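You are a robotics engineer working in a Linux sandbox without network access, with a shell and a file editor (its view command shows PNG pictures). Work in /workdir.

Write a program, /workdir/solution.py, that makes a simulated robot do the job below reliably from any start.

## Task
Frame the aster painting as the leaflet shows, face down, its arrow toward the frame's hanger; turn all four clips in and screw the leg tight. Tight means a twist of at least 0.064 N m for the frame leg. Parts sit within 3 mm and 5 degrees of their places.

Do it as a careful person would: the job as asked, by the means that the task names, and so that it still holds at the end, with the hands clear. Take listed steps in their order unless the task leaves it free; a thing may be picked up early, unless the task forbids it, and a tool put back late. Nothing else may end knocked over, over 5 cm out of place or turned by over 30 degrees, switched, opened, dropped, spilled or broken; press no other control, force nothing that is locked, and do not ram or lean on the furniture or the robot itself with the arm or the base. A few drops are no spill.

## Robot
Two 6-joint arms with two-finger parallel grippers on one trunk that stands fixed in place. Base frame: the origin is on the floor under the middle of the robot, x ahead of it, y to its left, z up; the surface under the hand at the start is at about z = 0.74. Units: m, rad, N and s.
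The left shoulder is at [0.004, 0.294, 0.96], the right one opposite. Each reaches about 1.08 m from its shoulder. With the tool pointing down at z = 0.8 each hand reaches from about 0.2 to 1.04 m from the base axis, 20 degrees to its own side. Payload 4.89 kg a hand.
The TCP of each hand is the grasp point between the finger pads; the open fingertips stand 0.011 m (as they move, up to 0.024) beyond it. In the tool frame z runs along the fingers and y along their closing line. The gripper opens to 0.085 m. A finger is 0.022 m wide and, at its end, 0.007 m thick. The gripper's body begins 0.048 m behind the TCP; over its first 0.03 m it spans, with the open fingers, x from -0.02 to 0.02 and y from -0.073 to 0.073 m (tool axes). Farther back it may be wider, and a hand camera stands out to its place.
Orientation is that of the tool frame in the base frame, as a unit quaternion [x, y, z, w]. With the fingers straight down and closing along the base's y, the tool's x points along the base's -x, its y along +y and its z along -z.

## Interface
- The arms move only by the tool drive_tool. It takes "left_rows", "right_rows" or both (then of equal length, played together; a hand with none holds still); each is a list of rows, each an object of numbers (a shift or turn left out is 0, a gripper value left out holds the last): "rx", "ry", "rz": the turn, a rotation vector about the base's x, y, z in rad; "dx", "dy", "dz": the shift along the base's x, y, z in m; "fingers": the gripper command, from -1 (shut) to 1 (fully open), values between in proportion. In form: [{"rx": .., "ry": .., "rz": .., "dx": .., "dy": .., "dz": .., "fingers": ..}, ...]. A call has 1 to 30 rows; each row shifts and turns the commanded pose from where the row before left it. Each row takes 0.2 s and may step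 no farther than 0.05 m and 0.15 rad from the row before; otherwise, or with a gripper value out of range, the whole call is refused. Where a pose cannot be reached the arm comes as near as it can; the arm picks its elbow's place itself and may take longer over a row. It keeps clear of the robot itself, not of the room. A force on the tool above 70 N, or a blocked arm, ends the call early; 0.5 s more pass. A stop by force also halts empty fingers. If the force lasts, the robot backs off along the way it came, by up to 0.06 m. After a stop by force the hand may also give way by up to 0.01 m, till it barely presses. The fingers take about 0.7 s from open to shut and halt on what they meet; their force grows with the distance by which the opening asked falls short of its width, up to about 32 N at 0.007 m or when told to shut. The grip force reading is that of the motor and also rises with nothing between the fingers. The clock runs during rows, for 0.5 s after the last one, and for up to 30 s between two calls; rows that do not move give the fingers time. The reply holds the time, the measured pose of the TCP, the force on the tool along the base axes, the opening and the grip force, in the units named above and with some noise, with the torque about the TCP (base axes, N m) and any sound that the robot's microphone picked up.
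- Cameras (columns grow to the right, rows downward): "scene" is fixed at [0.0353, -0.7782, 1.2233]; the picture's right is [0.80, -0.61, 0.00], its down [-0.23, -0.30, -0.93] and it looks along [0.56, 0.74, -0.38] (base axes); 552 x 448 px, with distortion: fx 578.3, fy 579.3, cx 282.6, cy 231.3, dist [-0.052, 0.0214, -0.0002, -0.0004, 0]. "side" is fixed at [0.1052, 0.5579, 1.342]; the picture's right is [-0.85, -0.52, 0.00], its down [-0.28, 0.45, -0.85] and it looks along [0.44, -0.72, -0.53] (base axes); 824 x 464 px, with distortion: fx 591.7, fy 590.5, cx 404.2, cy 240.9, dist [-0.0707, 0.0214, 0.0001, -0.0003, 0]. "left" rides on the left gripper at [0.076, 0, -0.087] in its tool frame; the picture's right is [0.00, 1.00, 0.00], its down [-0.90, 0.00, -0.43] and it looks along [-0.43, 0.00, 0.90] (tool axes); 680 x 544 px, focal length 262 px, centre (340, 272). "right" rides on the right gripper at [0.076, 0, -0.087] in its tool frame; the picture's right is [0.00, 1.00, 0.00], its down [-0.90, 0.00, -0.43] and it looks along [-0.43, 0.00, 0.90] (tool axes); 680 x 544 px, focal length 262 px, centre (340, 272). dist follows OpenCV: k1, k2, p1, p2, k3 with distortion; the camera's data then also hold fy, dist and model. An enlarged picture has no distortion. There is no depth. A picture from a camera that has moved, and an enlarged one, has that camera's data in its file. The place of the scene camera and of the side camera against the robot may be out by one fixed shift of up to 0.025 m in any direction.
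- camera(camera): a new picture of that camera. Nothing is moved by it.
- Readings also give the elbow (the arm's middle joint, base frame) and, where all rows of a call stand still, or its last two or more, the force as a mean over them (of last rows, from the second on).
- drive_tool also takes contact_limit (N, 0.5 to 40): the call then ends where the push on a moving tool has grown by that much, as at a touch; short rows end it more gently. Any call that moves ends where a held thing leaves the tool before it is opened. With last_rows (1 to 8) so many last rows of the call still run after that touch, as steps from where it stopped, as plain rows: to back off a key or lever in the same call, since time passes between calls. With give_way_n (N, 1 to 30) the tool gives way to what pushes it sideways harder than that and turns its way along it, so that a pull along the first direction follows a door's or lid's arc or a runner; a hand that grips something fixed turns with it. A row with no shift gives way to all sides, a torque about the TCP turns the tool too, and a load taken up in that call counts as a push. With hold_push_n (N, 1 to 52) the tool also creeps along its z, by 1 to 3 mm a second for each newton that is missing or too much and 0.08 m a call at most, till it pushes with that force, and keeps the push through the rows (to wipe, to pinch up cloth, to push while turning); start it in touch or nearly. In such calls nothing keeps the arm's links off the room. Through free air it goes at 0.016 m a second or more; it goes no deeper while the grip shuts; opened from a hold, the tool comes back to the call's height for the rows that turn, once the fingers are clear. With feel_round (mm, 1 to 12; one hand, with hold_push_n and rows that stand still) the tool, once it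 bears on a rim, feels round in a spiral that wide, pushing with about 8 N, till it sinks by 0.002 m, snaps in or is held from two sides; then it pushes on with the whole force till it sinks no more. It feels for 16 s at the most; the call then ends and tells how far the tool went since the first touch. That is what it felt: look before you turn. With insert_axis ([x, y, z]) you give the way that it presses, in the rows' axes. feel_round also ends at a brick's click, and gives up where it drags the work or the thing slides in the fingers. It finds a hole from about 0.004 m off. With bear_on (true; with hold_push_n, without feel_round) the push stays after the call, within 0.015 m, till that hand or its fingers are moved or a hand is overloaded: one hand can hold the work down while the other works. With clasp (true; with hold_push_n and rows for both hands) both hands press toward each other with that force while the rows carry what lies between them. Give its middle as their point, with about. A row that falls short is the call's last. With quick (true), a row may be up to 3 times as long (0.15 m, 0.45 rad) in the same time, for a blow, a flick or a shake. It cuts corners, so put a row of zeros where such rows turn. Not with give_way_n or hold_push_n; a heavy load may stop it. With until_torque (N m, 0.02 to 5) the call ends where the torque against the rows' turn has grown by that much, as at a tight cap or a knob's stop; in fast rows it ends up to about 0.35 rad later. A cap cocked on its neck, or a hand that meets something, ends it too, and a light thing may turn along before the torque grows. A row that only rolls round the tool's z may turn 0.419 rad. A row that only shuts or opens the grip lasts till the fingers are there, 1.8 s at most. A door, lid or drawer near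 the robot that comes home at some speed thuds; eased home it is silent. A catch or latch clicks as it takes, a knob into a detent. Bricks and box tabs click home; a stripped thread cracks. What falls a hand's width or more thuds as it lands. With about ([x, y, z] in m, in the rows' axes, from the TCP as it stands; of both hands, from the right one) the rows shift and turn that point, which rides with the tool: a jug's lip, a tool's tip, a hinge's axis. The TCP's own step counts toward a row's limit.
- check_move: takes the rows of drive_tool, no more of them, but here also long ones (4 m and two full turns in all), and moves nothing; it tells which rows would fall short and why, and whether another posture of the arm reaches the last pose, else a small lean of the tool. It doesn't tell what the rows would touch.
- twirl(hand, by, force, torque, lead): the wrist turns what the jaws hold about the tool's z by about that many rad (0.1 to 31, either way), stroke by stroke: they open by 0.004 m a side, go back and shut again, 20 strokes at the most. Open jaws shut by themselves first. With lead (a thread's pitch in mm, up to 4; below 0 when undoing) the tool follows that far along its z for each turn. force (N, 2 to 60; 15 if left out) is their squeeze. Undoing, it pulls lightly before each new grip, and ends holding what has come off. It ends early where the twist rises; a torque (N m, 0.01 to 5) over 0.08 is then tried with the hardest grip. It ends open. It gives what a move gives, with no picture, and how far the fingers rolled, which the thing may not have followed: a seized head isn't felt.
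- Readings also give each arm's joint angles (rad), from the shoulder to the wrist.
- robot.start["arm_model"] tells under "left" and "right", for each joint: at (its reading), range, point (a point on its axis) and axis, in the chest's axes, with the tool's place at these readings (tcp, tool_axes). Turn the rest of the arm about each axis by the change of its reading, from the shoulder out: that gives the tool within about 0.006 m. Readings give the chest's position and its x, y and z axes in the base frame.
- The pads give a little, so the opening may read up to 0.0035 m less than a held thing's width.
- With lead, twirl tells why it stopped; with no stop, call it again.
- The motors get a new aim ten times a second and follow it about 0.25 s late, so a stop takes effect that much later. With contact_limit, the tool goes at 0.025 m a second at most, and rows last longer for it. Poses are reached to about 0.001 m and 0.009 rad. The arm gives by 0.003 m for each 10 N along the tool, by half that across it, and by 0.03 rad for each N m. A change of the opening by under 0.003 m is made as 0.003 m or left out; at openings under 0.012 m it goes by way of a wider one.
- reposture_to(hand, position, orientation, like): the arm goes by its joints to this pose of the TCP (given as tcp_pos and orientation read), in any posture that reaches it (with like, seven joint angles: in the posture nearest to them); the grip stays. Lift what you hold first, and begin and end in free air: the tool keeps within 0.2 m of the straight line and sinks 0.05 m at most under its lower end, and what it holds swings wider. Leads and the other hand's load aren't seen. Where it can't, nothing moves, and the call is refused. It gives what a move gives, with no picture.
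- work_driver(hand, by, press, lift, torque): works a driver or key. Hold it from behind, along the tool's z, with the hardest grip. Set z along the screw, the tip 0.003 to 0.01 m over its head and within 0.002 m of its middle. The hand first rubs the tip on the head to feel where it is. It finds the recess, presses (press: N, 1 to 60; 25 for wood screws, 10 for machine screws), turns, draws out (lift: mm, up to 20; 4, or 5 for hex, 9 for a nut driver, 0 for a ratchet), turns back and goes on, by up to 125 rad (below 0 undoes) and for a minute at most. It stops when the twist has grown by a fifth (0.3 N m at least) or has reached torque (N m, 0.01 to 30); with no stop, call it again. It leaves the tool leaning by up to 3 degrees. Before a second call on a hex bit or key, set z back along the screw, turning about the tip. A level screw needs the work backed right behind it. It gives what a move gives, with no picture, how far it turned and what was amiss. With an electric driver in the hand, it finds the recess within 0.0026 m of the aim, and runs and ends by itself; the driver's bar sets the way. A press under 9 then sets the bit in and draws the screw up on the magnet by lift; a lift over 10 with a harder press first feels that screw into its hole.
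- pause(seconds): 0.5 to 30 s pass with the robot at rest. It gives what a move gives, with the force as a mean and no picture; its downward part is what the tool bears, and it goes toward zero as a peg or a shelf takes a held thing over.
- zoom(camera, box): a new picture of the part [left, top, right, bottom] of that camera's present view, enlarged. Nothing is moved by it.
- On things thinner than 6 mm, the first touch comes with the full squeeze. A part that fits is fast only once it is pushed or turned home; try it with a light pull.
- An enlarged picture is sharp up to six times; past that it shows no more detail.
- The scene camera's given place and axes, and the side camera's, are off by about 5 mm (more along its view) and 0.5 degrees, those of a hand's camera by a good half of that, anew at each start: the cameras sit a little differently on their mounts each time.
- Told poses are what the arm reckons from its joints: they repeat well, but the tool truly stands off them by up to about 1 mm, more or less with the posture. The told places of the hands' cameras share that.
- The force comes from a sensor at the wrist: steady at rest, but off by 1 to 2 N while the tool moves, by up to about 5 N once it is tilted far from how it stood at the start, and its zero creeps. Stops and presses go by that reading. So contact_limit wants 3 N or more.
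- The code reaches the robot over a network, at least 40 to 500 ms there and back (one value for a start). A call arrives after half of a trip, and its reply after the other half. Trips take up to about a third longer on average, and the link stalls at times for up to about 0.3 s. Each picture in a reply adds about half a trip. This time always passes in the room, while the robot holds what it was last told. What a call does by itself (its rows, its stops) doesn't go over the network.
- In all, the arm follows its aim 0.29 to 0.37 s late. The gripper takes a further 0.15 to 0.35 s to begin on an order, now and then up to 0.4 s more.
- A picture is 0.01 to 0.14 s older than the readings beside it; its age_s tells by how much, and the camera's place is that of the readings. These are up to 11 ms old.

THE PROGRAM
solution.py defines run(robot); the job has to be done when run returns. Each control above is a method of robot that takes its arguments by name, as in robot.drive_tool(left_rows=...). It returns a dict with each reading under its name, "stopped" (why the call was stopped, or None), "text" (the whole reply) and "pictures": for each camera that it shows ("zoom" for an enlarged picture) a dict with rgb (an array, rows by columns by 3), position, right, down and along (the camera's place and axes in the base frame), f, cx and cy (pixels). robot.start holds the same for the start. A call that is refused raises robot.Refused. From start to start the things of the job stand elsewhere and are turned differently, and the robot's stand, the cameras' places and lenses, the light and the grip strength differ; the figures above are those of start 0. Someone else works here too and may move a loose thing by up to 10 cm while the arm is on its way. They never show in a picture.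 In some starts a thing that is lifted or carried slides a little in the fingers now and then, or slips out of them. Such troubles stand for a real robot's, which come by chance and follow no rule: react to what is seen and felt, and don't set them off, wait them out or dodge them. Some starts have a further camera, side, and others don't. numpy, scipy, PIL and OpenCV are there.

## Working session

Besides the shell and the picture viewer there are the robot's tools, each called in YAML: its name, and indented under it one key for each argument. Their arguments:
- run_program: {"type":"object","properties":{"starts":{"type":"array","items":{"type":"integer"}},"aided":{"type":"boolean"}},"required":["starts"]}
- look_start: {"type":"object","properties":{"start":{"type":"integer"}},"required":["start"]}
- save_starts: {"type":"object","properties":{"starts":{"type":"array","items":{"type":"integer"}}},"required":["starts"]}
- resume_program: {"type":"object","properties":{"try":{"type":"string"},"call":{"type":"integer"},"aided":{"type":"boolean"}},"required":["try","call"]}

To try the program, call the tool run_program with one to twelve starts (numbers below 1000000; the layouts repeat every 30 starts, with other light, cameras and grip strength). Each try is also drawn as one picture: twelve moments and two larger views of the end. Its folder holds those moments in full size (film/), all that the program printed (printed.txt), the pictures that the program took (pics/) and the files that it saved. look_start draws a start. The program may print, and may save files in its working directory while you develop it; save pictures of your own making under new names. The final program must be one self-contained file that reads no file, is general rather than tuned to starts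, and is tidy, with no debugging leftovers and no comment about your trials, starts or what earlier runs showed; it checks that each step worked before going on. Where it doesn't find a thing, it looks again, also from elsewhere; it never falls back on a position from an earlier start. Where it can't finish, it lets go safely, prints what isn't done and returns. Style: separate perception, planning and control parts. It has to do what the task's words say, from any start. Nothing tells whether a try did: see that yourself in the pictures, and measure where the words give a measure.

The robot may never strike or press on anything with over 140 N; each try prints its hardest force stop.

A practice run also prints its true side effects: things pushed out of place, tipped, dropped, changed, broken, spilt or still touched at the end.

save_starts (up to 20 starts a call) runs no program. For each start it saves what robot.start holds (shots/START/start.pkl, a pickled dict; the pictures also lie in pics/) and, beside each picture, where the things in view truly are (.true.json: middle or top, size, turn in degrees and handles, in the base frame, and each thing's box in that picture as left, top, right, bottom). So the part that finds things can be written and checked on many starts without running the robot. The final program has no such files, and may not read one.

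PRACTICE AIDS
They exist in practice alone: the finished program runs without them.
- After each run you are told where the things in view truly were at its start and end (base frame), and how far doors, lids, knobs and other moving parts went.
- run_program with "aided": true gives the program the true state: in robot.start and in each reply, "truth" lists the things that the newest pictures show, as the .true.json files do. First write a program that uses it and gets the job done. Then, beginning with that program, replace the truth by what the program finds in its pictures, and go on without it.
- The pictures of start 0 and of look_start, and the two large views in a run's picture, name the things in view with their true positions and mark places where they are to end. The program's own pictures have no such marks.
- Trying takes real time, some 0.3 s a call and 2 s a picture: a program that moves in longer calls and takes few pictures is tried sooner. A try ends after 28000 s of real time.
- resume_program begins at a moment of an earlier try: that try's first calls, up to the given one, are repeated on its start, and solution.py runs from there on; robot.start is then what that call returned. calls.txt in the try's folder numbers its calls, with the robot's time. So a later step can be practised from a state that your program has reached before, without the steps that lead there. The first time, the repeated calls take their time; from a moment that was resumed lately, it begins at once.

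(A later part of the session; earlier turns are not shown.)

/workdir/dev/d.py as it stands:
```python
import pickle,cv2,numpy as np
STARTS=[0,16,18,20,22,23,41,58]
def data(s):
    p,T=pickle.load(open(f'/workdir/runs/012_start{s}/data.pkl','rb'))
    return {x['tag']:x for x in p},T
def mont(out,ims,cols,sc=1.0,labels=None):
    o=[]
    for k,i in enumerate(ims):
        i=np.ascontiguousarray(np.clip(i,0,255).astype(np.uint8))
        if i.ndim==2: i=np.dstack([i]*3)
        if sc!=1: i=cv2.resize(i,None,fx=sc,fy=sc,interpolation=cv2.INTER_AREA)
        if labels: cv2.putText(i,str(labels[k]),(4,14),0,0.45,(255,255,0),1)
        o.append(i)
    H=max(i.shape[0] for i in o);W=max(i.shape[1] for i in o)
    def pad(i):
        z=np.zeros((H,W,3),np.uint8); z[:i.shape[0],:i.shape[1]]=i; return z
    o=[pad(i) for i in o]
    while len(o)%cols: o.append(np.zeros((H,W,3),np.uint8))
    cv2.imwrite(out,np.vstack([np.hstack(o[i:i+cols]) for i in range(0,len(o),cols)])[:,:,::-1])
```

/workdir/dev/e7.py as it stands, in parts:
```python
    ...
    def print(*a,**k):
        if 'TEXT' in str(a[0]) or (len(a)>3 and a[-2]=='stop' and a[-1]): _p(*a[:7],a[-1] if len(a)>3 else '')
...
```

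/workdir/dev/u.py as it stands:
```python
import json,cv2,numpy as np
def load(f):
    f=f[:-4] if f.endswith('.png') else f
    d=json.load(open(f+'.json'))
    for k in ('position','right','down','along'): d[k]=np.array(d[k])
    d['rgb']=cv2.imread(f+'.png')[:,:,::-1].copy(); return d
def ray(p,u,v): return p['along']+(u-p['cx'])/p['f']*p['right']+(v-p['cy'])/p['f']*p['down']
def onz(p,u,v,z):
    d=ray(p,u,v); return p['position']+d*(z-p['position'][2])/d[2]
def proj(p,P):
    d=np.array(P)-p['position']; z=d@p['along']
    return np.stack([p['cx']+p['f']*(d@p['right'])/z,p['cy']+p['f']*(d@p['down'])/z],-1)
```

View /workdir/tmp/m1.png

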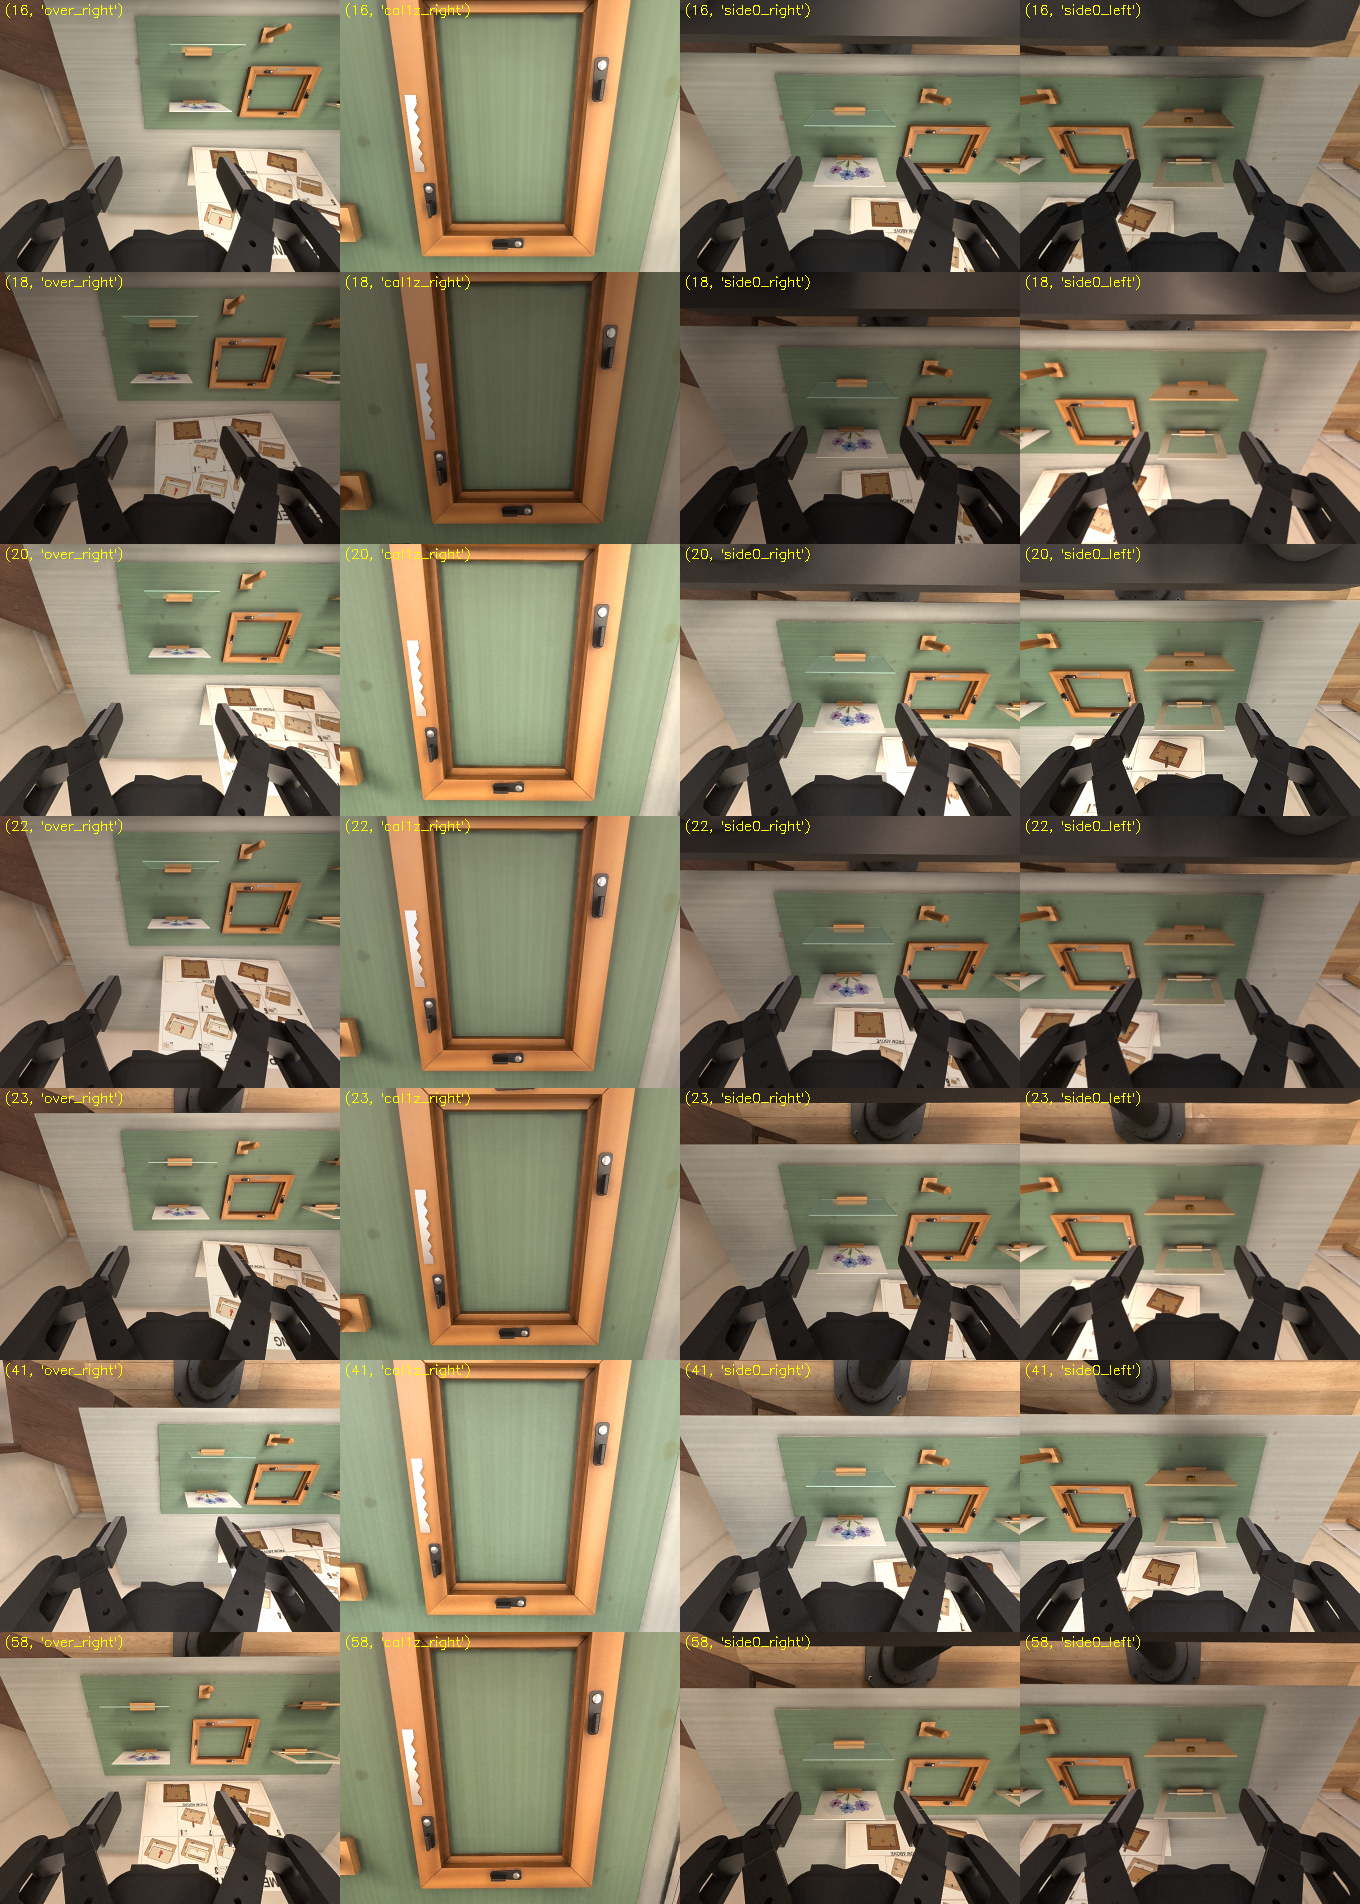

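```bash
cd /workdir/dev; python3 -c "
from d import *
import glob
P,T=data(0)
for t in ('cal1_left','cal1z_left'): print({k:(np.round(v,4) if not isinstance(v,str) else v) for k,v in P[t].items() if k not in('rgb','R')},P[t]['rgb'].shape,P[t]['rgb'].dtype)
for n in range(30):
    s=pickle.load(open(f'../shots/{n}/start.pkl','rb'))
    print(n,[(k,p['rgb'].shape[:2],round(p['f']),'dist' in p) for k,p in s['pictures'].items() if k in('left','right')],end=' | ') if n<30 and (n%6==0 or any('dist' in s['pictures'][k] or s['pictures'][k]['f']!=262 for k in('left','right'))) else None
print()
from u import proj
for s in STARTS:
  P,T=data(s); F=np.array(T['picture frame']['centre'])*[1,1,0]
  for side in('left','right'):
    p=P['cal0_'+side]; o=[]
    for nm,q in (('frame',(0.062,-0.02,0.764)),('board',(0,0,0.748)),('table',(0.135,0.1,0.74))):
        u,v=proj(p,F+q).astype(int); c=p['rgb'][v-2:v+3,u-2:u+3].reshape(-1,3).mean(0); o.append('%s %s rg%.2f gb%.2f'%(nm,c.astype(int),(c[0]-c[1])/(c[0]+c[1]),(c[1]-c[2])/(c[1]+c[2])))
    print(s,side,o)
"; sed -n 1,25p ../runs/007_start1/calls.txt
```

```text
{'position': array([ 0.4995, -0.055 ,  0.9795]), 'right': array([1.e+00, 1.e-03, 4.e-04]), 'down': array([ 7.000e-04, -9.032e-01,  4.292e-01]), 'along': array([ 8.000e-04, -4.292e-01, -9.032e-01]), 'f': np.float64(262.5), 'cx': np.float64(340.0), 'cy': np.float64(272.0), 'age_s': np.float64(0.124), 'tag': 'cal1_left', 'tcp': array([ 0.5002, -0.1317,  0.8935])} (544, 680, 3) uint8
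{'position': array([ 0.4995, -0.055 ,  0.9795]), 'right': array([1.e+00, 1.e-03, 3.e-04]), 'down': array([ 7.000e-04, -9.032e-01,  4.292e-01]), 'along': array([ 8.000e-04, -4.292e-01, -9.032e-01]), 'f': np.float64(595.0), 'cx': np.float64(340.0), 'cy': np.float64(460.1), 'age_s': np.float64(0.113), 'tag': 'cal1z_left', 'tcp': array([ 0.5002, -0.1317,  0.8935])} (544, 680, 3) uint8
0 [('right', (544, 680), 262, False), ('left', (544, 680), 262, False)] | 1 [('right', (544, 680), 262, False), ('left', (544, 680), 262, False)] | 2 [('right', (544, 680), 262, False), ('left', (544, 680), 262, False)] | 3 [('right', (544, 680), 262, False), ('left', (544, 680), 262, False)] | 4 [('right', (544, 680), 262, False), ('left', (544, 680), 262, False)] | 5 [('right', (544, 680), 262, False), ('left', (544, 680), 262, False)] | 6 [('right', (544, 680), 262, False), ('left', (544, 680), 262, False)] | 7 [('right', (544, 680), 262, False), ('left', (544, 680), 262, False)] | 8 [('right', (544, 680), 262, False), ('left', (544, 680), 262, False)] | 9 [('right', (544, 680), 262, False), ('left', (544, 680), 262, False)] | 10 [('right', (544, 680), 262, False), ('left', (544, 680), 262, False)] | 11 [('right', (544, 680), 262, False), ('left', (544, 680), 262, False)] | 12 [('right', (544, 680), 262, False), ('left', (544, 680), 262, False)] | 13 [('right', (544, 680), 262, False), ('left', (544, 680), 262, False)] | 14 [('right', (544, 680), 262, False), ('left', (544, 680), 262, False)] | 15 [('right', (544, 680), 262, False), ('left', (544, 680), 262, False)] | 16 [('right', (544, 680), 262, False), ('left', (544, 680), 262, False)] | 17 [('right', (544, 680), 262, False), ('left', (544, 680), 262, False)] | 18 [('right', (544, 680), 262, False), ('left', (544, 680), 262, False)] | 19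 [('right', (544, 680), 262, False), ('left', (544, 680), 262, False)] | 20 [('right', (544, 680), 262, False), ('left', (544, 680), 262, False)] | 21 [('right', (544, 680), 262, False), ('left', (544, 680), 262, False)] | 22 [('right', (544, 680), 262, False), ('left', (544, 680), 262, False)] | 23 [('right', (544, 680), 262, False), ('left', (544, 680), 262, False)] | 24 [('right', (544, 680), 262, False), ('left', (544, 680), 262, False)] | 25 [('right', (544, 680), 262, False), ('left', (544, 680), 262, False)] | 26 [('right', (544, 680), 262, False), ('left', (544, 680), 262, False)] | 27 [('right', (544, 680), 262, False), ('left', (544, 680), 262, False)] | 28 [('right', (544, 680), 262, False), ('left', (544, 680), 262, False)] | 29 [('right', (544, 680), 262, False), ('left', (544, 680), 262, False)] | 
0 left ['frame [254 180 112] rg0.17 gb0.23', 'board [149 162 127] rg-0.04 gb0.12', 'table [232 216 194] rg0.03 gb0.05']
0 right ['frame [226 154  94] rg0.19 gb0.24', 'board [132 140 108] rg-0.03 gb0.13', 'table [207 189 166] rg0.05 gb0.06']
16 left ['frame [200 139  84] rg0.18 gb0.24', 'board [109 121  95] rg-0.05 gb0.12', 'table [167 158 140] rg0.03 gb0.06']
16 right ['frame [247 171 105] rg0.18 gb0.24', 'board [134 150 115] rg-0.05 gb0.13', 'table [215 203 179] rg0.03 gb0.06']
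18 left ['frame [245 161  99] rg0.21 gb0.24', 'board [146 154 119] rg-0.02 gb0.12', 'table [212 191 168] rg0.05 gb0.06']
18 right ['frame [166 108  64] rg0.21 gb0.25', 'board [ 97 102  78] rg-0.02 gb0.13', 'table [141 126 110] rg0.06 gb0.07']
20 left ['frame [254 206 132] rg0.10 gb0.22', 'board [162 181 145] rg-0.05 gb0.11', 'table [242 232 210] rg0.02 gb0.05']
20 right ['frame [254 194 122] rg0.13 gb0.23', 'board [157 172 136] rg-0.05 gb0.12', 'table [240 227 203] rg0.03 gb0.06']
22 left ['frame [189 127  79] rg0.19 gb0.24', 'board [104 112  89] rg-0.04 gb0.12', 'table [153 142 128] rg0.04 gb0.05']
22 right ['frame [223 150  93] rg0.19 gb0.23', 'board [125 134 106] rg-0.03 gb0.12', 'table [193 178 161] rg0.04 gb0.05']
23 left ['frame [251 171 106] rg0.19 gb0.24', 'board [142 152 118] rg-0.03 gb0.12', 'table [209 193 173] rg0.04 gb0.06']
23 right ['frame [218 147  90] rg0.19 gb0.24', 'board [123 132 102] rg-0.04 gb0.13', 'table [198 183 163] rg0.04 gb0.06']
41 left ['frame [227 160 101] rg0.17 gb0.23', 'board [126 140 111] rg-0.05 gb0.12', 'table [187 176 161] rg0.03 gb0.04']
41 right ['frame [253 184 117] rg0.16 gb0.22', 'board [148 165 132] rg-0.05 gb0.11', 'table [222 213 195] rg0.02 gb0.04']
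58 left ['frame [229 154  96] rg0.19 gb0.23', 'board [129 138 108] rg-0.03 gb0.12', 'table [173 157 143] rg0.05 gb0.05']
58 right ['frame [226 151  91] rg0.20 gb0.24', 'board [128 137 103] rg-0.03 gb0.14', 'table [169 155 136] rg0.04 gb0.07']
1 3.2 s drive_tool
2 4.6 s drive_tool
3 5.8 s drive_tool
4 7.2 s drive_tool
5 8.6 s drive_tool
6 9.6 s drive_tool
7 11.5 s drive_tool
8 13.7 s drive_tool
9 15.9 s drive_tool
10 16.0 s camera
11 16.2 s zoom
12 17.8 s drive_tool
13 17.9 s zoom
14 19.2 s drive_tool
15 19.3 s zoom
16 22.2 s drive_tool
17 22.3 s camera
18 22.5 s zoom
19 23.9 s drive_tool
20 27.1 s drive_tool
21 28.5 s drive_tool
22 28.6 s zoom
23 31.3 s drive_tool
24 32.7 s drive_tool
25 36.0 s drive_tool
```

```bash
mkdir -p /workdir/src; cd /workdir/src; cat > 00_head.py <<'EOF'
"""Frame the aster painting: lay in the four sheets, turn the clips in, screw the leg on.

The file has five parts: what is known of the kit and the gripper, perception,
planning, control, and the job that ties them together. Lengths are in metres.
"""
from dataclasses import dataclass, replace

import cv2
import numpy as np
from scipy import ndimage
from scipy.optimize import least_squares
from scipy.spatial.transform import Rotation

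# ---------------------------------------------------------------------------
# The kit, the gripper and basic geometry
# ---------------------------------------------------------------------------

X, Y, Z = np.eye(3)

BOARD_HEIGHT_GUESS = 0.748      # the drawing board; measured once the frame is found

# The frame's own axes: x points away from the hanger, z = 0 is its rim.
FRAME_SIZE = np.array([0.142, 0.192])
FRAME_HEIGHT = 0.016
REBATE_SIZE = np.array([0.104, 0.154])
REBATE_DEPTH = 0.010
LEDGE_WIDTH = 0.006

SHEET_WIDTH, SHEET_LENGTH = 0.102, 0.152
HOLDER_SIZE = np.array([0.020, 0.060])
HOLDER_HEIGHT = 0.012

FULL_OPENING = 0.085


def turn(axis, degrees):
    return Rotation.from_rotvec(np.radians(degrees) * np.asarray(axis, float)).as_matrix()


def unit(vector):
    return vector / np.linalg.norm(vector, axis=-1, keepdims=True)


def wrap(degrees, period=360.0):
    return (degrees + period / 2) % period - period / 2


def heading(vector):
    return np.degrees(np.arctan2(vector[1], vector[0]))


def fingertip(opening):
    """How far the fingertips stand beyond the TCP; they swing back as they open."""
    link, swing = 0.057, max(opening / 2 - 0.005, 0.0)
    return 0.0237 - link + np.sqrt(link ** 2 - swing ** 2)


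@dataclass(frozen=True)
class Pose:
    """A place and a set of axes (the columns) in the base frame."""
    origin: np.ndarray
    axes: np.ndarray

    @staticmethod
    def level(origin, yaw):
        return Pose(np.asarray(origin, float), turn(Z, yaw))

    @property
    def yaw(self):
        return heading(self.axes[:, 0])

    def at(self, local):
        return self.origin + np.asarray(local, float) @ self.axes.T

    def local(self, points):
        return (np.asarray(points, float) - self.origin) @ self.axes

    def shifted(self, shift):
        return Pose(self.origin + shift, self.axes)

    def turned(self, rotation, about=None):
        about = self.origin if about is None else about
        return Pose(about + rotation @ (self.origin - about), rotation @ self.axes)

    def carrying(self, other):
        """The pose that is `other` when told in this pose's axes."""
        return Pose(self.at(other.origin), self.axes @ other.axes)

    def relative(self, other):
        """`other` told in this pose's axes."""
        return Pose(self.local(other.origin), self.axes.T @ other.axes)

    def nudged(self, change):
        """Shifted and turned in its own axes by six numbers (m, rad)."""
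        return self.carrying(Pose(change[:3], Rotation.from_rotvec(change[3:6]).as_matrix()))


EOF
cat > 10_perception.py <<'EOF'
# ---------------------------------------------------------------------------
# Perception
# ---------------------------------------------------------------------------

class View:
    """A hand camera's picture, with the tool's pose and opening at that time.

    `mount` is the camera's error on its mount, as a nudge of the tool's pose.
    """

    def __init__(self, picture, tool, opening, mount):
        self.rgb = cv2.GaussianBlur(picture["rgb"].astype(np.float32), (0, 0), 0.6)
        self.focal, self.centre = picture["f"], np.array([picture["cx"], picture["cy"]])
        self.tool, self.opening = tool, opening
        told = Pose(np.asarray(picture["position"], float),
                    np.column_stack([picture[k] for k in ("right", "down", "along")]))
        self.told = told
        self.camera = told.nudged(mount)

    def project(self, points, camera=None):
        seen = (camera or self.camera).local(points)
        return self.centre + self.focal * seen[..., :2] / np.maximum(seen[..., 2:], 1e-3)

    def rays(self, pixels):
        flat = (np.asarray(pixels, float) - self.centre) / self.focal
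        return np.concatenate([flat, np.ones_like(flat[..., :1])], -1) @ self.camera.axes.T

    def behind_hand(self, points):
        """Which points the gripper itself may hide."""
        eye, far = self.tool.local(self.camera.origin), self.tool.local(points)
        hidden = np.zeros(far.shape[:-1], bool)
        for face in (0.014, 0.0, -0.014):
            share = (face - eye[0]) / np.minimum(far[..., 0] - eye[0], -1e-6)
            side = np.abs(eye[1] + share * (far[..., 1] - eye[1])) - self.opening / 2
            back = fingertip(self.opening) + 0.005 - (eye[2] + share * (far[..., 2] - eye[2]))
            finger = (back > 0) & (side > -0.005) & (side < 0.014 + np.maximum(back - 0.02, 0) * 1.5)
            hidden |= (share < 1) & (finger | (back > 0.048))
        return hidden

    def colours_at(self, pixels):
        """Colours at these pixels, NaN outside the picture."""
        spots = np.moveaxis(pixels[..., ::-1] - 0.5, -1, 0)
        return np.stack([ndimage.map_coordinates(self.rgb[..., k], spots, order=1, cval=np.nan)
                         for k in range(3)], -1)

    def colours(self, points):
        """Colours at these points, NaN where they are out of sight."""
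        colours = self.colours_at(self.project(points))
        colours[self.behind_hand(points)] = np.nan
        return colours


def woodiness(colours):
    red, _, blue = np.moveaxis(colours, -1, 0)
    return (red - blue) / (red + blue + 20)


def is_wood(colours):
    return woodiness(colours) > 0.22


def is_green(colours):
    red, green, blue = np.moveaxis(colours, -1, 0)
    return (2 * green - red - blue) / (2 * green + red + blue + 20) > 0.035


def is_seen(colours):
    return np.isfinite(colours[..., 0])


def share(test, colours):
    """The share of the seen colours that pass the test."""
    return test(colours).sum() / max(is_seen(colours).sum(), 1)


def grid(pose, size, step):
    """Points on a rectangle in the pose's x-y plane; rows run along x."""
    x, y = (np.arange(-n, n + 1) * step for n in np.round(np.array(size) / 2 / step))
    return pose.at(np.stack(np.broadcast_arrays(x[:, None], y[None, :], 0.0), -1))


def vote(views, points, test):
    """For each point: in how many views it passes the test, and in how many it is seen."""
    samples = [view.colours(points) for view in views]
    return sum(test(c).astype(int) for c in samples), sum(is_seen(c).astype(int) for c in samples)


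def stencil(outer, inner, yaw, step):
    """An averaging kernel over a turned rectangle, less an inner one."""
    span = np.hypot(*outer)
    cells = np.abs(grid(Pose.level([0, 0, 0], -yaw), (span, span), step)[..., :2])
    kernel = np.all(cells <= np.array(outer) / 2, -1) & ~np.all(cells < np.array(inner) / 2, -1)
    return kernel.astype(np.float32) / kernel.sum()


def average(image, kernel):
    return cv2.filter2D(image.astype(np.float32), -1, kernel, borderType=cv2.BORDER_CONSTANT)


def rectangle(size):
    """The four sides of a rectangle, anticlockwise, as pairs of points."""
    corners = np.array([[1, -1, 0], [1, 1, 0], [-1, 1, 0], [-1, -1, 0]]) * np.append(size, 0) / 2
    return np.stack([corners, np.roll(corners, -1, 0)], 1)


def trace_edges(view, sides, outward, reach, contrast, floor):
    """The strongest edge within reach of each stretch of these sides.

    Returns the side's number and the edge's pixel for each stretch that has one,
    and the number of stretches that are in sight.
    """
    shares = np.linspace(0.06, 0.94, 20)[:, None, None] + np.linspace(-0.02, 0.02, 5)[None, :, None]
    numbers, marks, in_sight = [], [], 0
    for number, ((start, end), out) in enumerate(zip(sides, outward)):
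        points = start + shares * (end - start)
        pixels = view.project(points)
        along = unit(view.project(end) - view.project(start))
        across = np.array([along[1], -along[0]])
        across *= np.sign((view.project(start + 0.001 * out) - view.project(start)) @ across) or 1
        span = reach * view.focal / view.camera.local((start + end) / 2)[2] + 2
        offsets = np.arange(-span, span + 0.25, 0.5)
        profile = view.colours_at(pixels[:, :, None] + offsets[:, None] * across).mean(1)
        strength = contrast(profile[:, :-4], profile[:, 4:])
        usable = np.isfinite(strength).all(1) & ~view.behind_hand(points).any(1)
        in_sight += usable.sum()
        for pixel, row in zip(pixels[usable, 2], strength[usable]):
            peak = row.argmax()
            if 0 < peak < len(row) - 1 and row[peak] > floor:
                before, top, after = row[peak - 1:peak + 2]
                fine = 0.5 * (before - after) / min(before - 2 * top + after, -1e-9)
                numbers.append(number)
                marks.append(pixel + (offsets[peak + 2] + 0.5 * fine) * across)
    return np.array(numbers, int), np.reshape(marks, (-1, 2)), in_sight


def fit_outline(views, outline, spread, reaches, contrast, floor):
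    """Fit numbers, all 0 at first, so that an outline lies on the pictures' edges.

    outline(numbers, view) gives the sides, their outward directions and the camera;
    `spread` is how far each number is likely to be off. Returns the numbers and the
    share of the outline in sight that lies on an edge.
    """
    def misses(numbers, traces):
        parts = []
        for view, (which, marks, _) in zip(views, traces):
            sides, _, camera = outline(numbers, view)
            ends = view.project(sides, camera)[which]
            along, offset = unit(ends[:, 1] - ends[:, 0]), marks - ends[:, 0]
            scale = camera.local(sides.mean(1))[which, 2] / view.focal
            parts.append((along[:, 0] * offset[:, 1] - along[:, 1] * offset[:, 0]) * scale)
        return np.concatenate(parts)

    def softened(numbers, traces, noise):
        error = misses(numbers, traces) / noise
        return np.concatenate([np.sign(error) * np.sqrt(np.log1p(error ** 2)), numbers / spread])

    spread = np.asarray(spread, float)
    numbers = np.zeros(len(spread))
    for reach in reaches:
        traces = []
        for view in views:
            sides, outward, camera = outline(numbers, view)
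            as_seen = view.camera.carrying(camera.relative(Pose(np.zeros(3), np.eye(3))))
            traces.append(trace_edges(view, as_seen.at(sides), outward, reach, contrast, floor))
        numbers = least_squares(softened, numbers, x_scale=spread, args=(traces, reach / 4),
                                max_nfev=25).x
    in_sight = sum(trace[2] for trace in traces)
    return numbers, (np.abs(misses(numbers, traces)) < 0.001).sum() / max(in_sight, 30)


def wood_ends(inner, outer):
    return woodiness(inner) - woodiness(outer)


def box_outline(pose, size, height, eye):
    """The outline of an upright box under this pose, as seen from the eye."""
    sides = rectangle(size)
    outward = unit(sides.mean(1))
    facing = (pose.local(eye) - sides[:, 0]) * outward
    sides[facing.sum(1) > 0, :, 2] = -height
    return pose.at(sides), outward @ pose.axes.T


def slid(pose, numbers):
    """A pose after a shift along its x and y and a turn about its z."""
    return pose.nudged(np.array([numbers[0], numbers[1], 0, 0, 0, numbers[2]]))


# --- the frame

def spot_frame(views, rim_height):
    """Search the table for a ring of wood with the green board round it."""
    step = 0.003
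    points = grid(Pose.level([0.5, 0, rim_height], 0), (0.7, 1.2), step)
    (wood, seen), (green, _) = vote(views, points, is_wood), vote(views, points, is_green)
    wood, green = wood / np.maximum(seen, 1), green / np.maximum(seen, 1)
    best, found = 1.2, None
    for yaw in range(-90, 90, 3):
        score = (average(wood, stencil(FRAME_SIZE, REBATE_SIZE, yaw, step))
                 + average(green - wood, stencil(FRAME_SIZE + 0.024, FRAME_SIZE, yaw, step)))
        if score.max() > best:
            best, found = score.max(), Pose.level(points.reshape(-1, 3)[score.argmax()], yaw)
    return found


def fit_frame(views, frame, reaches=(0.008, 0.003, 0.0015)):
    """The frame's pose from the edges near this guess, or None if it isn't there."""
    def outline(numbers, view):
        return *box_outline(slid(frame, numbers), FRAME_SIZE, FRAME_HEIGHT,
                            view.camera.origin), view.camera

    numbers, support = fit_outline(views, outline, (0.01, 0.01, 0.1), reaches, wood_ends, 0.05)
    return slid(frame, numbers), support


def calibrate(views, frame):
    """The camera's error on its mount and the frame's pose, from views all round it."""
    def placed(numbers):
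        return slid(frame, numbers).shifted(numbers[3] * Z)

    def outline(numbers, view):
        camera = view.told.nudged(numbers[4:])
        return *box_outline(placed(numbers), FRAME_SIZE, FRAME_HEIGHT, camera.origin), camera

    spread = (0.01, 0.01, 0.1, 0.02) + (0.004,) * 3 + (0.008,) * 3
    numbers, support = fit_outline(views, outline, spread, (0.01, 0.004, 0.0015, 0.001),
                                   wood_ends, 0.05)
    return numbers[4:], placed(numbers), support


EOF
cd ../dev; cat > lib.py <<'EOF'
import glob
src=''.join(open(f).read() for f in sorted(glob.glob('/workdir/src/[0-9]*.py')))
exec(compile(src,'sol','exec'))
from d import *
np.set_printoptions(precision=2,suppress=True,linewidth=200)
CAMAX=np.array([[0,1,0],[-0.9032,0,-0.4292],[-0.4292,0,0.9032]]).T
def V(p,mount=np.zeros(6),gap=0.085):
    R=np.column_stack([p['right'],p['down'],p['along']])@CAMAX.T
    tool=Pose(np.array(p['position'])-R@[0.076,0,-0.087],R)
    return View(p,tool,gap,mount)
EOF
cat > t1.py <<'EOF'
from lib import *
import time
for s in STARTS:
    P,T=data(s); F=np.array(T['picture frame']['centre']); F[2]=0.764
    t=time.time(); f=spot_frame([V(P['over_left']),V(P['over_right'])],0.764)
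    print(s,'spot',(f.origin-F)*1e3,f.yaw,'%.1fs'%(time.time()-t))
    for side in('left','right'):
        for sub in ('01234','123','0123'):
            t=time.time()
            m,g,sup=calibrate([V(P[f'cal{i}_{side}']) for i in sub],f)
            print('  ',side,sub.ljust(5),'frame',(g.origin-F)*1e3,'%.2f'%g.yaw,'mount',m[:3]*1e3,np.degrees(m[3:]),'sup %.2f'%sup,'%.1fs'%(time.time()-t))
EOF
python3 t1.py
```

```text
0 spot [-6.  7.  0.] 0.0 1.3s
   left 01234 frame [-0.8  0.6  2.2] 0.25 mount [-1.19 -0.06 -3.1 ] [-0.64 -0.21 -0.45] sup 0.86 1.0s
   left 123   frame [-0.71  0.53  2.23] -0.07 mount [-1.76 -0.84 -4.17] [-0.95 -0.18 -0.08] sup 0.93 0.6s
   left 0123  frame [-0.75  0.57  2.38] 0.17 mount [-1.27 -0.02 -3.38] [-0.65 -0.21 -0.38] sup 0.90 0.9s
   right 01234 frame [0.29 1.71 3.74] 0.46 mount [-0.44 -0.61 -0.77] [ 0.02 -0.08 -0.52] sup 0.82 0.9s
   right 123   frame [0.36 1.48 3.75] -0.18 mount [-1.36 -2.16 -2.36] [-0.5  -0.07  0.19] sup 0.93 0.2s
   right 0123  frame [0.36 1.52 3.98] 0.13 mount [-0.36 -1.04 -1.53] [-0.14 -0.19 -0.23] sup 0.92 0.4s
16 spot [-2. -2.  0.] -3.0000000000000004 0.7s
   left 01234 frame [-0.19 -0.41  4.06] -0.46 mount [ 3.77 -1.52 -0.42] [-0.19 -0.33  0.09] sup 0.81 0.4s
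   left 123   frame [-0.1  -0.51  3.76] -0.09 mount [ 2.   -2.23 -1.43] [-0.5   0.13 -0.01] sup 0.93 0.2s
   left 0123  frame [-0.14 -0.46  3.82] -0.38 mount [ 3.81 -1.44 -0.53] [-0.2  -0.31  0.01] sup 0.90 0.4s
   right 01234 frame [-1.58 -2.01  3.04] -0.41 mount [2.32 1.25 3.22] [-0.06 -0.52 -0.07] sup 0.87 0.5s
   right 123   frame [-1.57 -1.68  3.71] 0.12 mount [ 0.56 -0.1   1.35] [-0.51  0.01 -0.35] sup 0.94 0.2s
   right 0123  frame [-1.63 -1.73  3.88] -0.31 mount [-0.6   1.24  2.37] [-0.07  0.15  0.16] sup 0.87 0.4s
18 spot [1. 8. 0.] -3.0000000000000004 0.8s
   left 01234 frame [0.25 0.44 4.14] 0.46 mount [-3.15 -2.6  -5.39] [-0.19 -0.25 -0.51] sup 0.79 0.5s
   left 123   frame [0.33 0.34 3.87] -0.06 mount [-3.92 -3.73 -6.5 ] [-0.6  -0.22  0.05] sup 0.93 0.3s
   left 0123  frame [0.31 0.41 4.17] 0.31 mount [-3.05 -2.49 -5.55] [-0.2  -0.29 -0.42] sup 0.85 0.4s
   right 01234 frame [ 1.27 -0.1   5.68] -0.20 mount [-2.11  2.41 -1.47] [-0.43 -0.44 -0.03] sup 0.76 0.4s
   right 123   frame [ 1.29 -0.09  4.54] 0.12 mount [-3.02  1.82 -1.85] [-0.69 -0.11 -0.26] sup 0.93 0.2s
   right 0123  frame [ 1.53 -0.11  4.43] 0.23 mount [-2.35  3.15 -1.43] [-0.39 -0.26 -0.45] sup 0.88 0.4s
20 spot [1. 0. 0.] 0.0 0.7s
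   left 01234 frame [-0.64 -1.1   1.56] -0.13 mount [ 1.47 -2.25 -0.43] [-0.4  -0.23 -0.04] sup 0.85 0.4s
   left 123   frame [-0.53 -0.79  2.42] -0.21 mount [ 0.64 -2.52 -2.15] [-0.6  -0.05  0.09] sup 0.95 0.2s
   left 0123  frame [-0.56 -0.8   2.18] -0.19 mount [ 1.45 -1.99 -1.4 ] [-0.4  -0.22 -0.03] sup 0.93 0.3s
   right 01234 frame [-0.14  0.76  4.62] -0.34 mount [ 2.23 -0.66 -0.47] [ 0.05 -0.34 -0.17] sup 0.79 0.3s
   right 123   frame [-0.11  0.9   4.35] 0.07 mount [ 0.42 -2.15 -1.74] [-0.45  0.19 -0.38] sup 0.93 0.2s
   right 0123  frame [-0.14  0.93  4.72] -0.30 mount [-0.75 -0.32 -0.56] [0.13 0.33 0.11] sup 0.78 0.3s
22 spot [ 1. -3.  0.] -3.0000000000000004 0.7s
   left 01234 frame [-0.31  0.34  3.45] -0.18 mount [ 2.31 -4.33  0.3 ] [-0.16 -0.26 -0.35] sup 0.79 0.4s
   left 123   frame [-0.22  0.34  2.84] 0.11 mount [ 1.14 -5.06 -0.36] [-0.46  0.1  -0.51] sup 0.93 0.2s
   left 0123  frame [-0.24  0.39  3.13] -0.13 mount [ 2.26 -4.    0.46] [-0.1  -0.22 -0.41] sup 0.86 0.3s
   right 01234 frame [0.48 0.22 2.23] 0.26 mount [ 2.63 -1.7   3.35] [-0.29  0.09 -0.36] sup 0.79 0.4s
   right 123   frame [0.57 0.62 3.54] 0.08 mount [ 1.25 -3.47  0.66] [-0.91  0.34 -0.05] sup 0.93 0.2s
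   right 0123  frame [0.56 0.6  3.7 ] -0.28 mount [ 2.61 -1.51  1.89] [-0.3  -0.06  0.14] sup 0.83 0.3s
23 spot [-1.  0.  0.] 0.0 0.8s
   left 01234 frame [0.53 0.26 3.4 ] 0.32 mount [ 2.78 -0.26 -3.33] [-0.14 -0.29 -0.53] sup 0.82 0.4s
   left 123   frame [0.6  0.38 3.19] 0.19 mount [ 0.76 -1.13 -4.39] [-0.48  0.06 -0.12] sup 0.93 0.2s
   left 0123  frame [0.52 0.4  3.53] -0.26 mount [-0.39  0.12 -3.38] [-0.05  0.21  0.39] sup 0.81 0.5s
   right 01234 frame [-0.11 -1.48  3.69] 0.23 mount [-2.91 -1.67 -4.01] [-0.39 -0.01 -0.27] sup 0.78 0.5s
   right 123   frame [-0.08 -1.48  3.29] -0.16 mount [-3.   -2.68 -4.95] [-0.76 -0.11  0.15] sup 0.93 0.2s
   right 0123  frame [-0.08 -1.45  3.07] 0.12 mount [-2.59 -1.37 -3.7 ] [-0.32 -0.1  -0.2 ] sup 0.92 0.4s
41 spot [ 0. -1.  0.] -3.0000000000000004 0.7s
   left 01234 frame [ 0.34 -0.55  3.41] 0.28 mount [-0.35  0.9   2.05] [ 0.09  0.14 -0.25] sup 0.87 0.4s
   left 123   frame [ 0.37 -0.6   3.09] 0.03 mount [1.29 0.37 1.31] [-0.14 -0.31 -0.17] sup 0.94 0.2s
   left 0123  frame [ 0.33 -0.53  2.99] 0.22 mount [-0.38  1.04  2.22] [ 0.12  0.12 -0.16] sup 0.91 0.3s
   right 01234 frame [-0.25 -0.54  3.74] -0.61 mount [-2.26  0.48 -3.21] [-0.1   0.06  0.48] sup 0.79 0.3s
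   right 123   frame [-0.29 -0.2   4.47] -0.00 mount [-1.2  -1.27 -5.57] [-0.7   0.03 -0.22] sup 0.93 0.2s
   right 0123  frame [-0.29 -0.18  4.7 ] -0.35 mount [-2.11  0.48 -4.22] [-0.12  0.11  0.22] sup 0.79 0.3s
58 spot [-4.  1.  0.] -3.0000000000000004 0.8s
   left 01234 frame [-1.48  0.7   3.12] 0.38 mount [-0.73  1.68  3.06] [-0.    0.21 -0.29] sup 0.86 0.4s
   left 123   frame [-1.32  0.69  2.86] 0.29 mount [-2.06  1.69  2.47] [-0.12  0.42 -0.02] sup 0.96 0.2s
   left 0123  frame [-1.45  0.72  3.18] 0.39 mount [-0.9   1.76  3.02] [ 0.01  0.25 -0.29] sup 0.89 0.3s
   right 01234 frame [-1.65  1.29  2.3 ] -0.15 mount [ 2.9  -1.06  1.9 ] [ 0.14 -0.23  0.37] sup 0.85 0.4s
   right 123   frame [-1.62  0.95  3.07] 0.09 mount [ 2.42 -2.54 -0.28] [-0.37 -0.09  0.25] sup 0.93 0.2s
   right 0123  frame [-1.6   0.93  2.84] -0.00 mount [ 3.1  -1.69  0.39] [-0.12 -0.23  0.21] sup 0.93 0.3s
```

```bash
cd /workdir/dev; cat > t2.py <<'EOF'
from lib import *
import lib
# residual per view/side with z fixed at truth
def cal(views,frame,size,h,zfix):
    def placed(n): return slid(frame,n).shifted(n[3]*Z)
    def outline(n,view):
        camera=view.told.nudged(n[4:]); return *box_outline(placed(n),size,h,camera.origin),camera
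    spread=(0.01,0.01,0.1,zfix)+(0.004,)*3+(0.008,)*3
    n,sup=fit_outline(views,outline,spread,(0.01,0.004,0.0015,0.001),wood_ends,0.05)
    res=[]
    for v in views:
        sides,out,cam=outline(n,v); v.camera=cam
        w,m,_=trace_edges(v,sides,out,0.002,wood_ends,0.05)
        r=[]
        for k in range(4):
            ray=v.rays(m[w==k]); 
            if len(ray)<3: r.append(np.nan); continue
            pts=cam.origin+ray*((sides[k,0,2]-cam.origin[2])/ray[:,2:])
            r.append(np.median((pts-sides[k,0])@out[k])*1e3)
        res.append(r)
        lv=[int(s[0,2]<placed(n).origin[2]-0.005) for s in sides]
    return n,sup,np.array(res)
R=[]
for s in STARTS:
    P,T=data(s); F=np.array(T['picture frame']['centre']); F[2]=0.764
    for side in('left','right'):
        vs=[V(P[f'cal{i}_{side}']) for i in range(5)]+[V(P[f'side{i}_{side}']) for i in range(3)]
        n,sup,res=cal(vs,Pose.level(F,0),FRAME_SIZE,0.016,0.02); R.append(res)
        print(s,side,n[:2]*1e3,np.degrees(n[2]).round(2),n[3]*1e3,n[4:7]*1e3,np.degrees(n[7:]),sup)
print(np.nanmean(R,0)); print(np.nanstd(R,0))
EOF
python3 t2.py; python3 - <<'EOF'
import cv2
a=cv2.imread('/workdir/runs/012_start0/pics/018_zoom.png')[40:200,60:260]
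b=cv2.imread('/workdir/runs/012_start0/pics/097_zoom.png')
c=cv2.imread('/workdir/runs/012_start0/pics/079_right.png')[90:270,440:680]
import numpy as np
cv2.imwrite('/workdir/tmp/m1.png',np.hstack([cv2.resize(a,(680,544),interpolation=cv2.INTER_CUBIC),b,cv2.resize(c,(680,544),interpolation=cv2.INTER_CUBIC)]))
EOF
```

```text
0 left [-0.73  0.61] -0.07 2.3296323092338302 [-0.98  0.1  -3.34] [-0.63 -0.34 -0.16] 0.8373287671232876
0 right [0.39 1.57] -0.06 4.010969840494851 [-2.04 -0.77 -1.44] [-0.06  0.08  0.19] 0.8726333907056799
16 left [-0.09 -0.43] -0.01 4.115641444214548 [ 3.58 -1.43 -0.74] [-0.21 -0.15 -0.27] 0.843103448275862
16 right [-1.55 -1.94] -0.02 3.4587194683744276 [-1.11  0.99  2.48] [-0.16  0.36 -0.09] 0.8559027777777778
18 left [0.36 0.44] -0.05 4.113252753427085 [-3.06 -2.37 -5.49] [-0.16 -0.41 -0.04] 0.8181818181818182
18 right [ 1.32 -0.14] 0.02 4.8903155752258165 [-3.99  2.63 -1.08] [-0.4   0.03 -0.03] 0.8441780821917808
20 left [-0.57 -0.92] -0.04 2.3603097190855906 [-0.1  -2.36 -1.65] [-0.51  0.13  0.  ] 0.8953687821612349
20 right [-0.08  0.76] 0.05 3.9860042010267653 [-0.44 -0.58 -0.41] [ 0.03  0.34 -0.23] 0.846551724137931
22 left [-0.21  0.37] -0.09 3.5843653096218144 [ 1.57 -4.26  0.08] [-0.17 -0.06 -0.38] 0.7827586206896552
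22 right [0.55 0.23] 0.01 2.8079575904860277 [ 0.14 -1.82  2.69] [-0.36  0.57  0.13] 0.8186528497409327
23 left [0.6  0.27] -0.04 3.4460566552604655 [ 2.56 -0.2  -3.61] [-0.17 -0.34 -0.16] 0.8211243611584327
23 right [-0.05 -1.52] -0.14 3.1628821921921677 [-3.38 -1.56 -3.82] [-0.38 -0.02  0.15] 0.839041095890411
41 left [ 0.32 -0.53] -0.05 3.2872928835362654 [0.74 0.86 1.78] [ 0.06 -0.23 -0.02] 0.9001721170395869
41 right [-0.34 -0.63] -0.02 2.6865520554394857 [-0.65  0.66 -2.33] [-0.02 -0.11 -0.19] 0.8041237113402062
58 left [-1.4   0.74] -0.04 3.4482403510422768 [-0.69  1.64  2.56] [-0.06  0.09  0.1 ] 0.8432055749128919
58 right [-1.6   1.19] -0.11 2.7522785532565432 [ 1.7  -1.16  1.26] [0.08 0.04 0.45] 0.85
[[ 0.7   0.11  1.22  0.29]
 [ 0.09 -0.1   0.16 -0.97]
 [ 0.44 -0.49  0.12 -0.45]
 [ 0.1  -0.81  0.22 -0.19]
 [ 0.86  0.25  1.17  0.05]
 [ 0.32 -0.65 -0.   -0.27]
 [ 0.45 -0.73  0.9  -0.46]
 [-0.04 -0.53 -0.45 -0.57]]
[[0.54 0.13 0.55 0.18]
 [0.07 0.14 0.09 0.17]
 [0.17 0.24 0.05 0.25]
 [0.1  0.35 0.06 0.28]
 [0.41 0.22 0.44 0.09]
 [0.43 0.78 0.28 0.31]
 [0.37 0.84 0.39 0.52]
 [0.13 1.31 0.32 1.25]]
```

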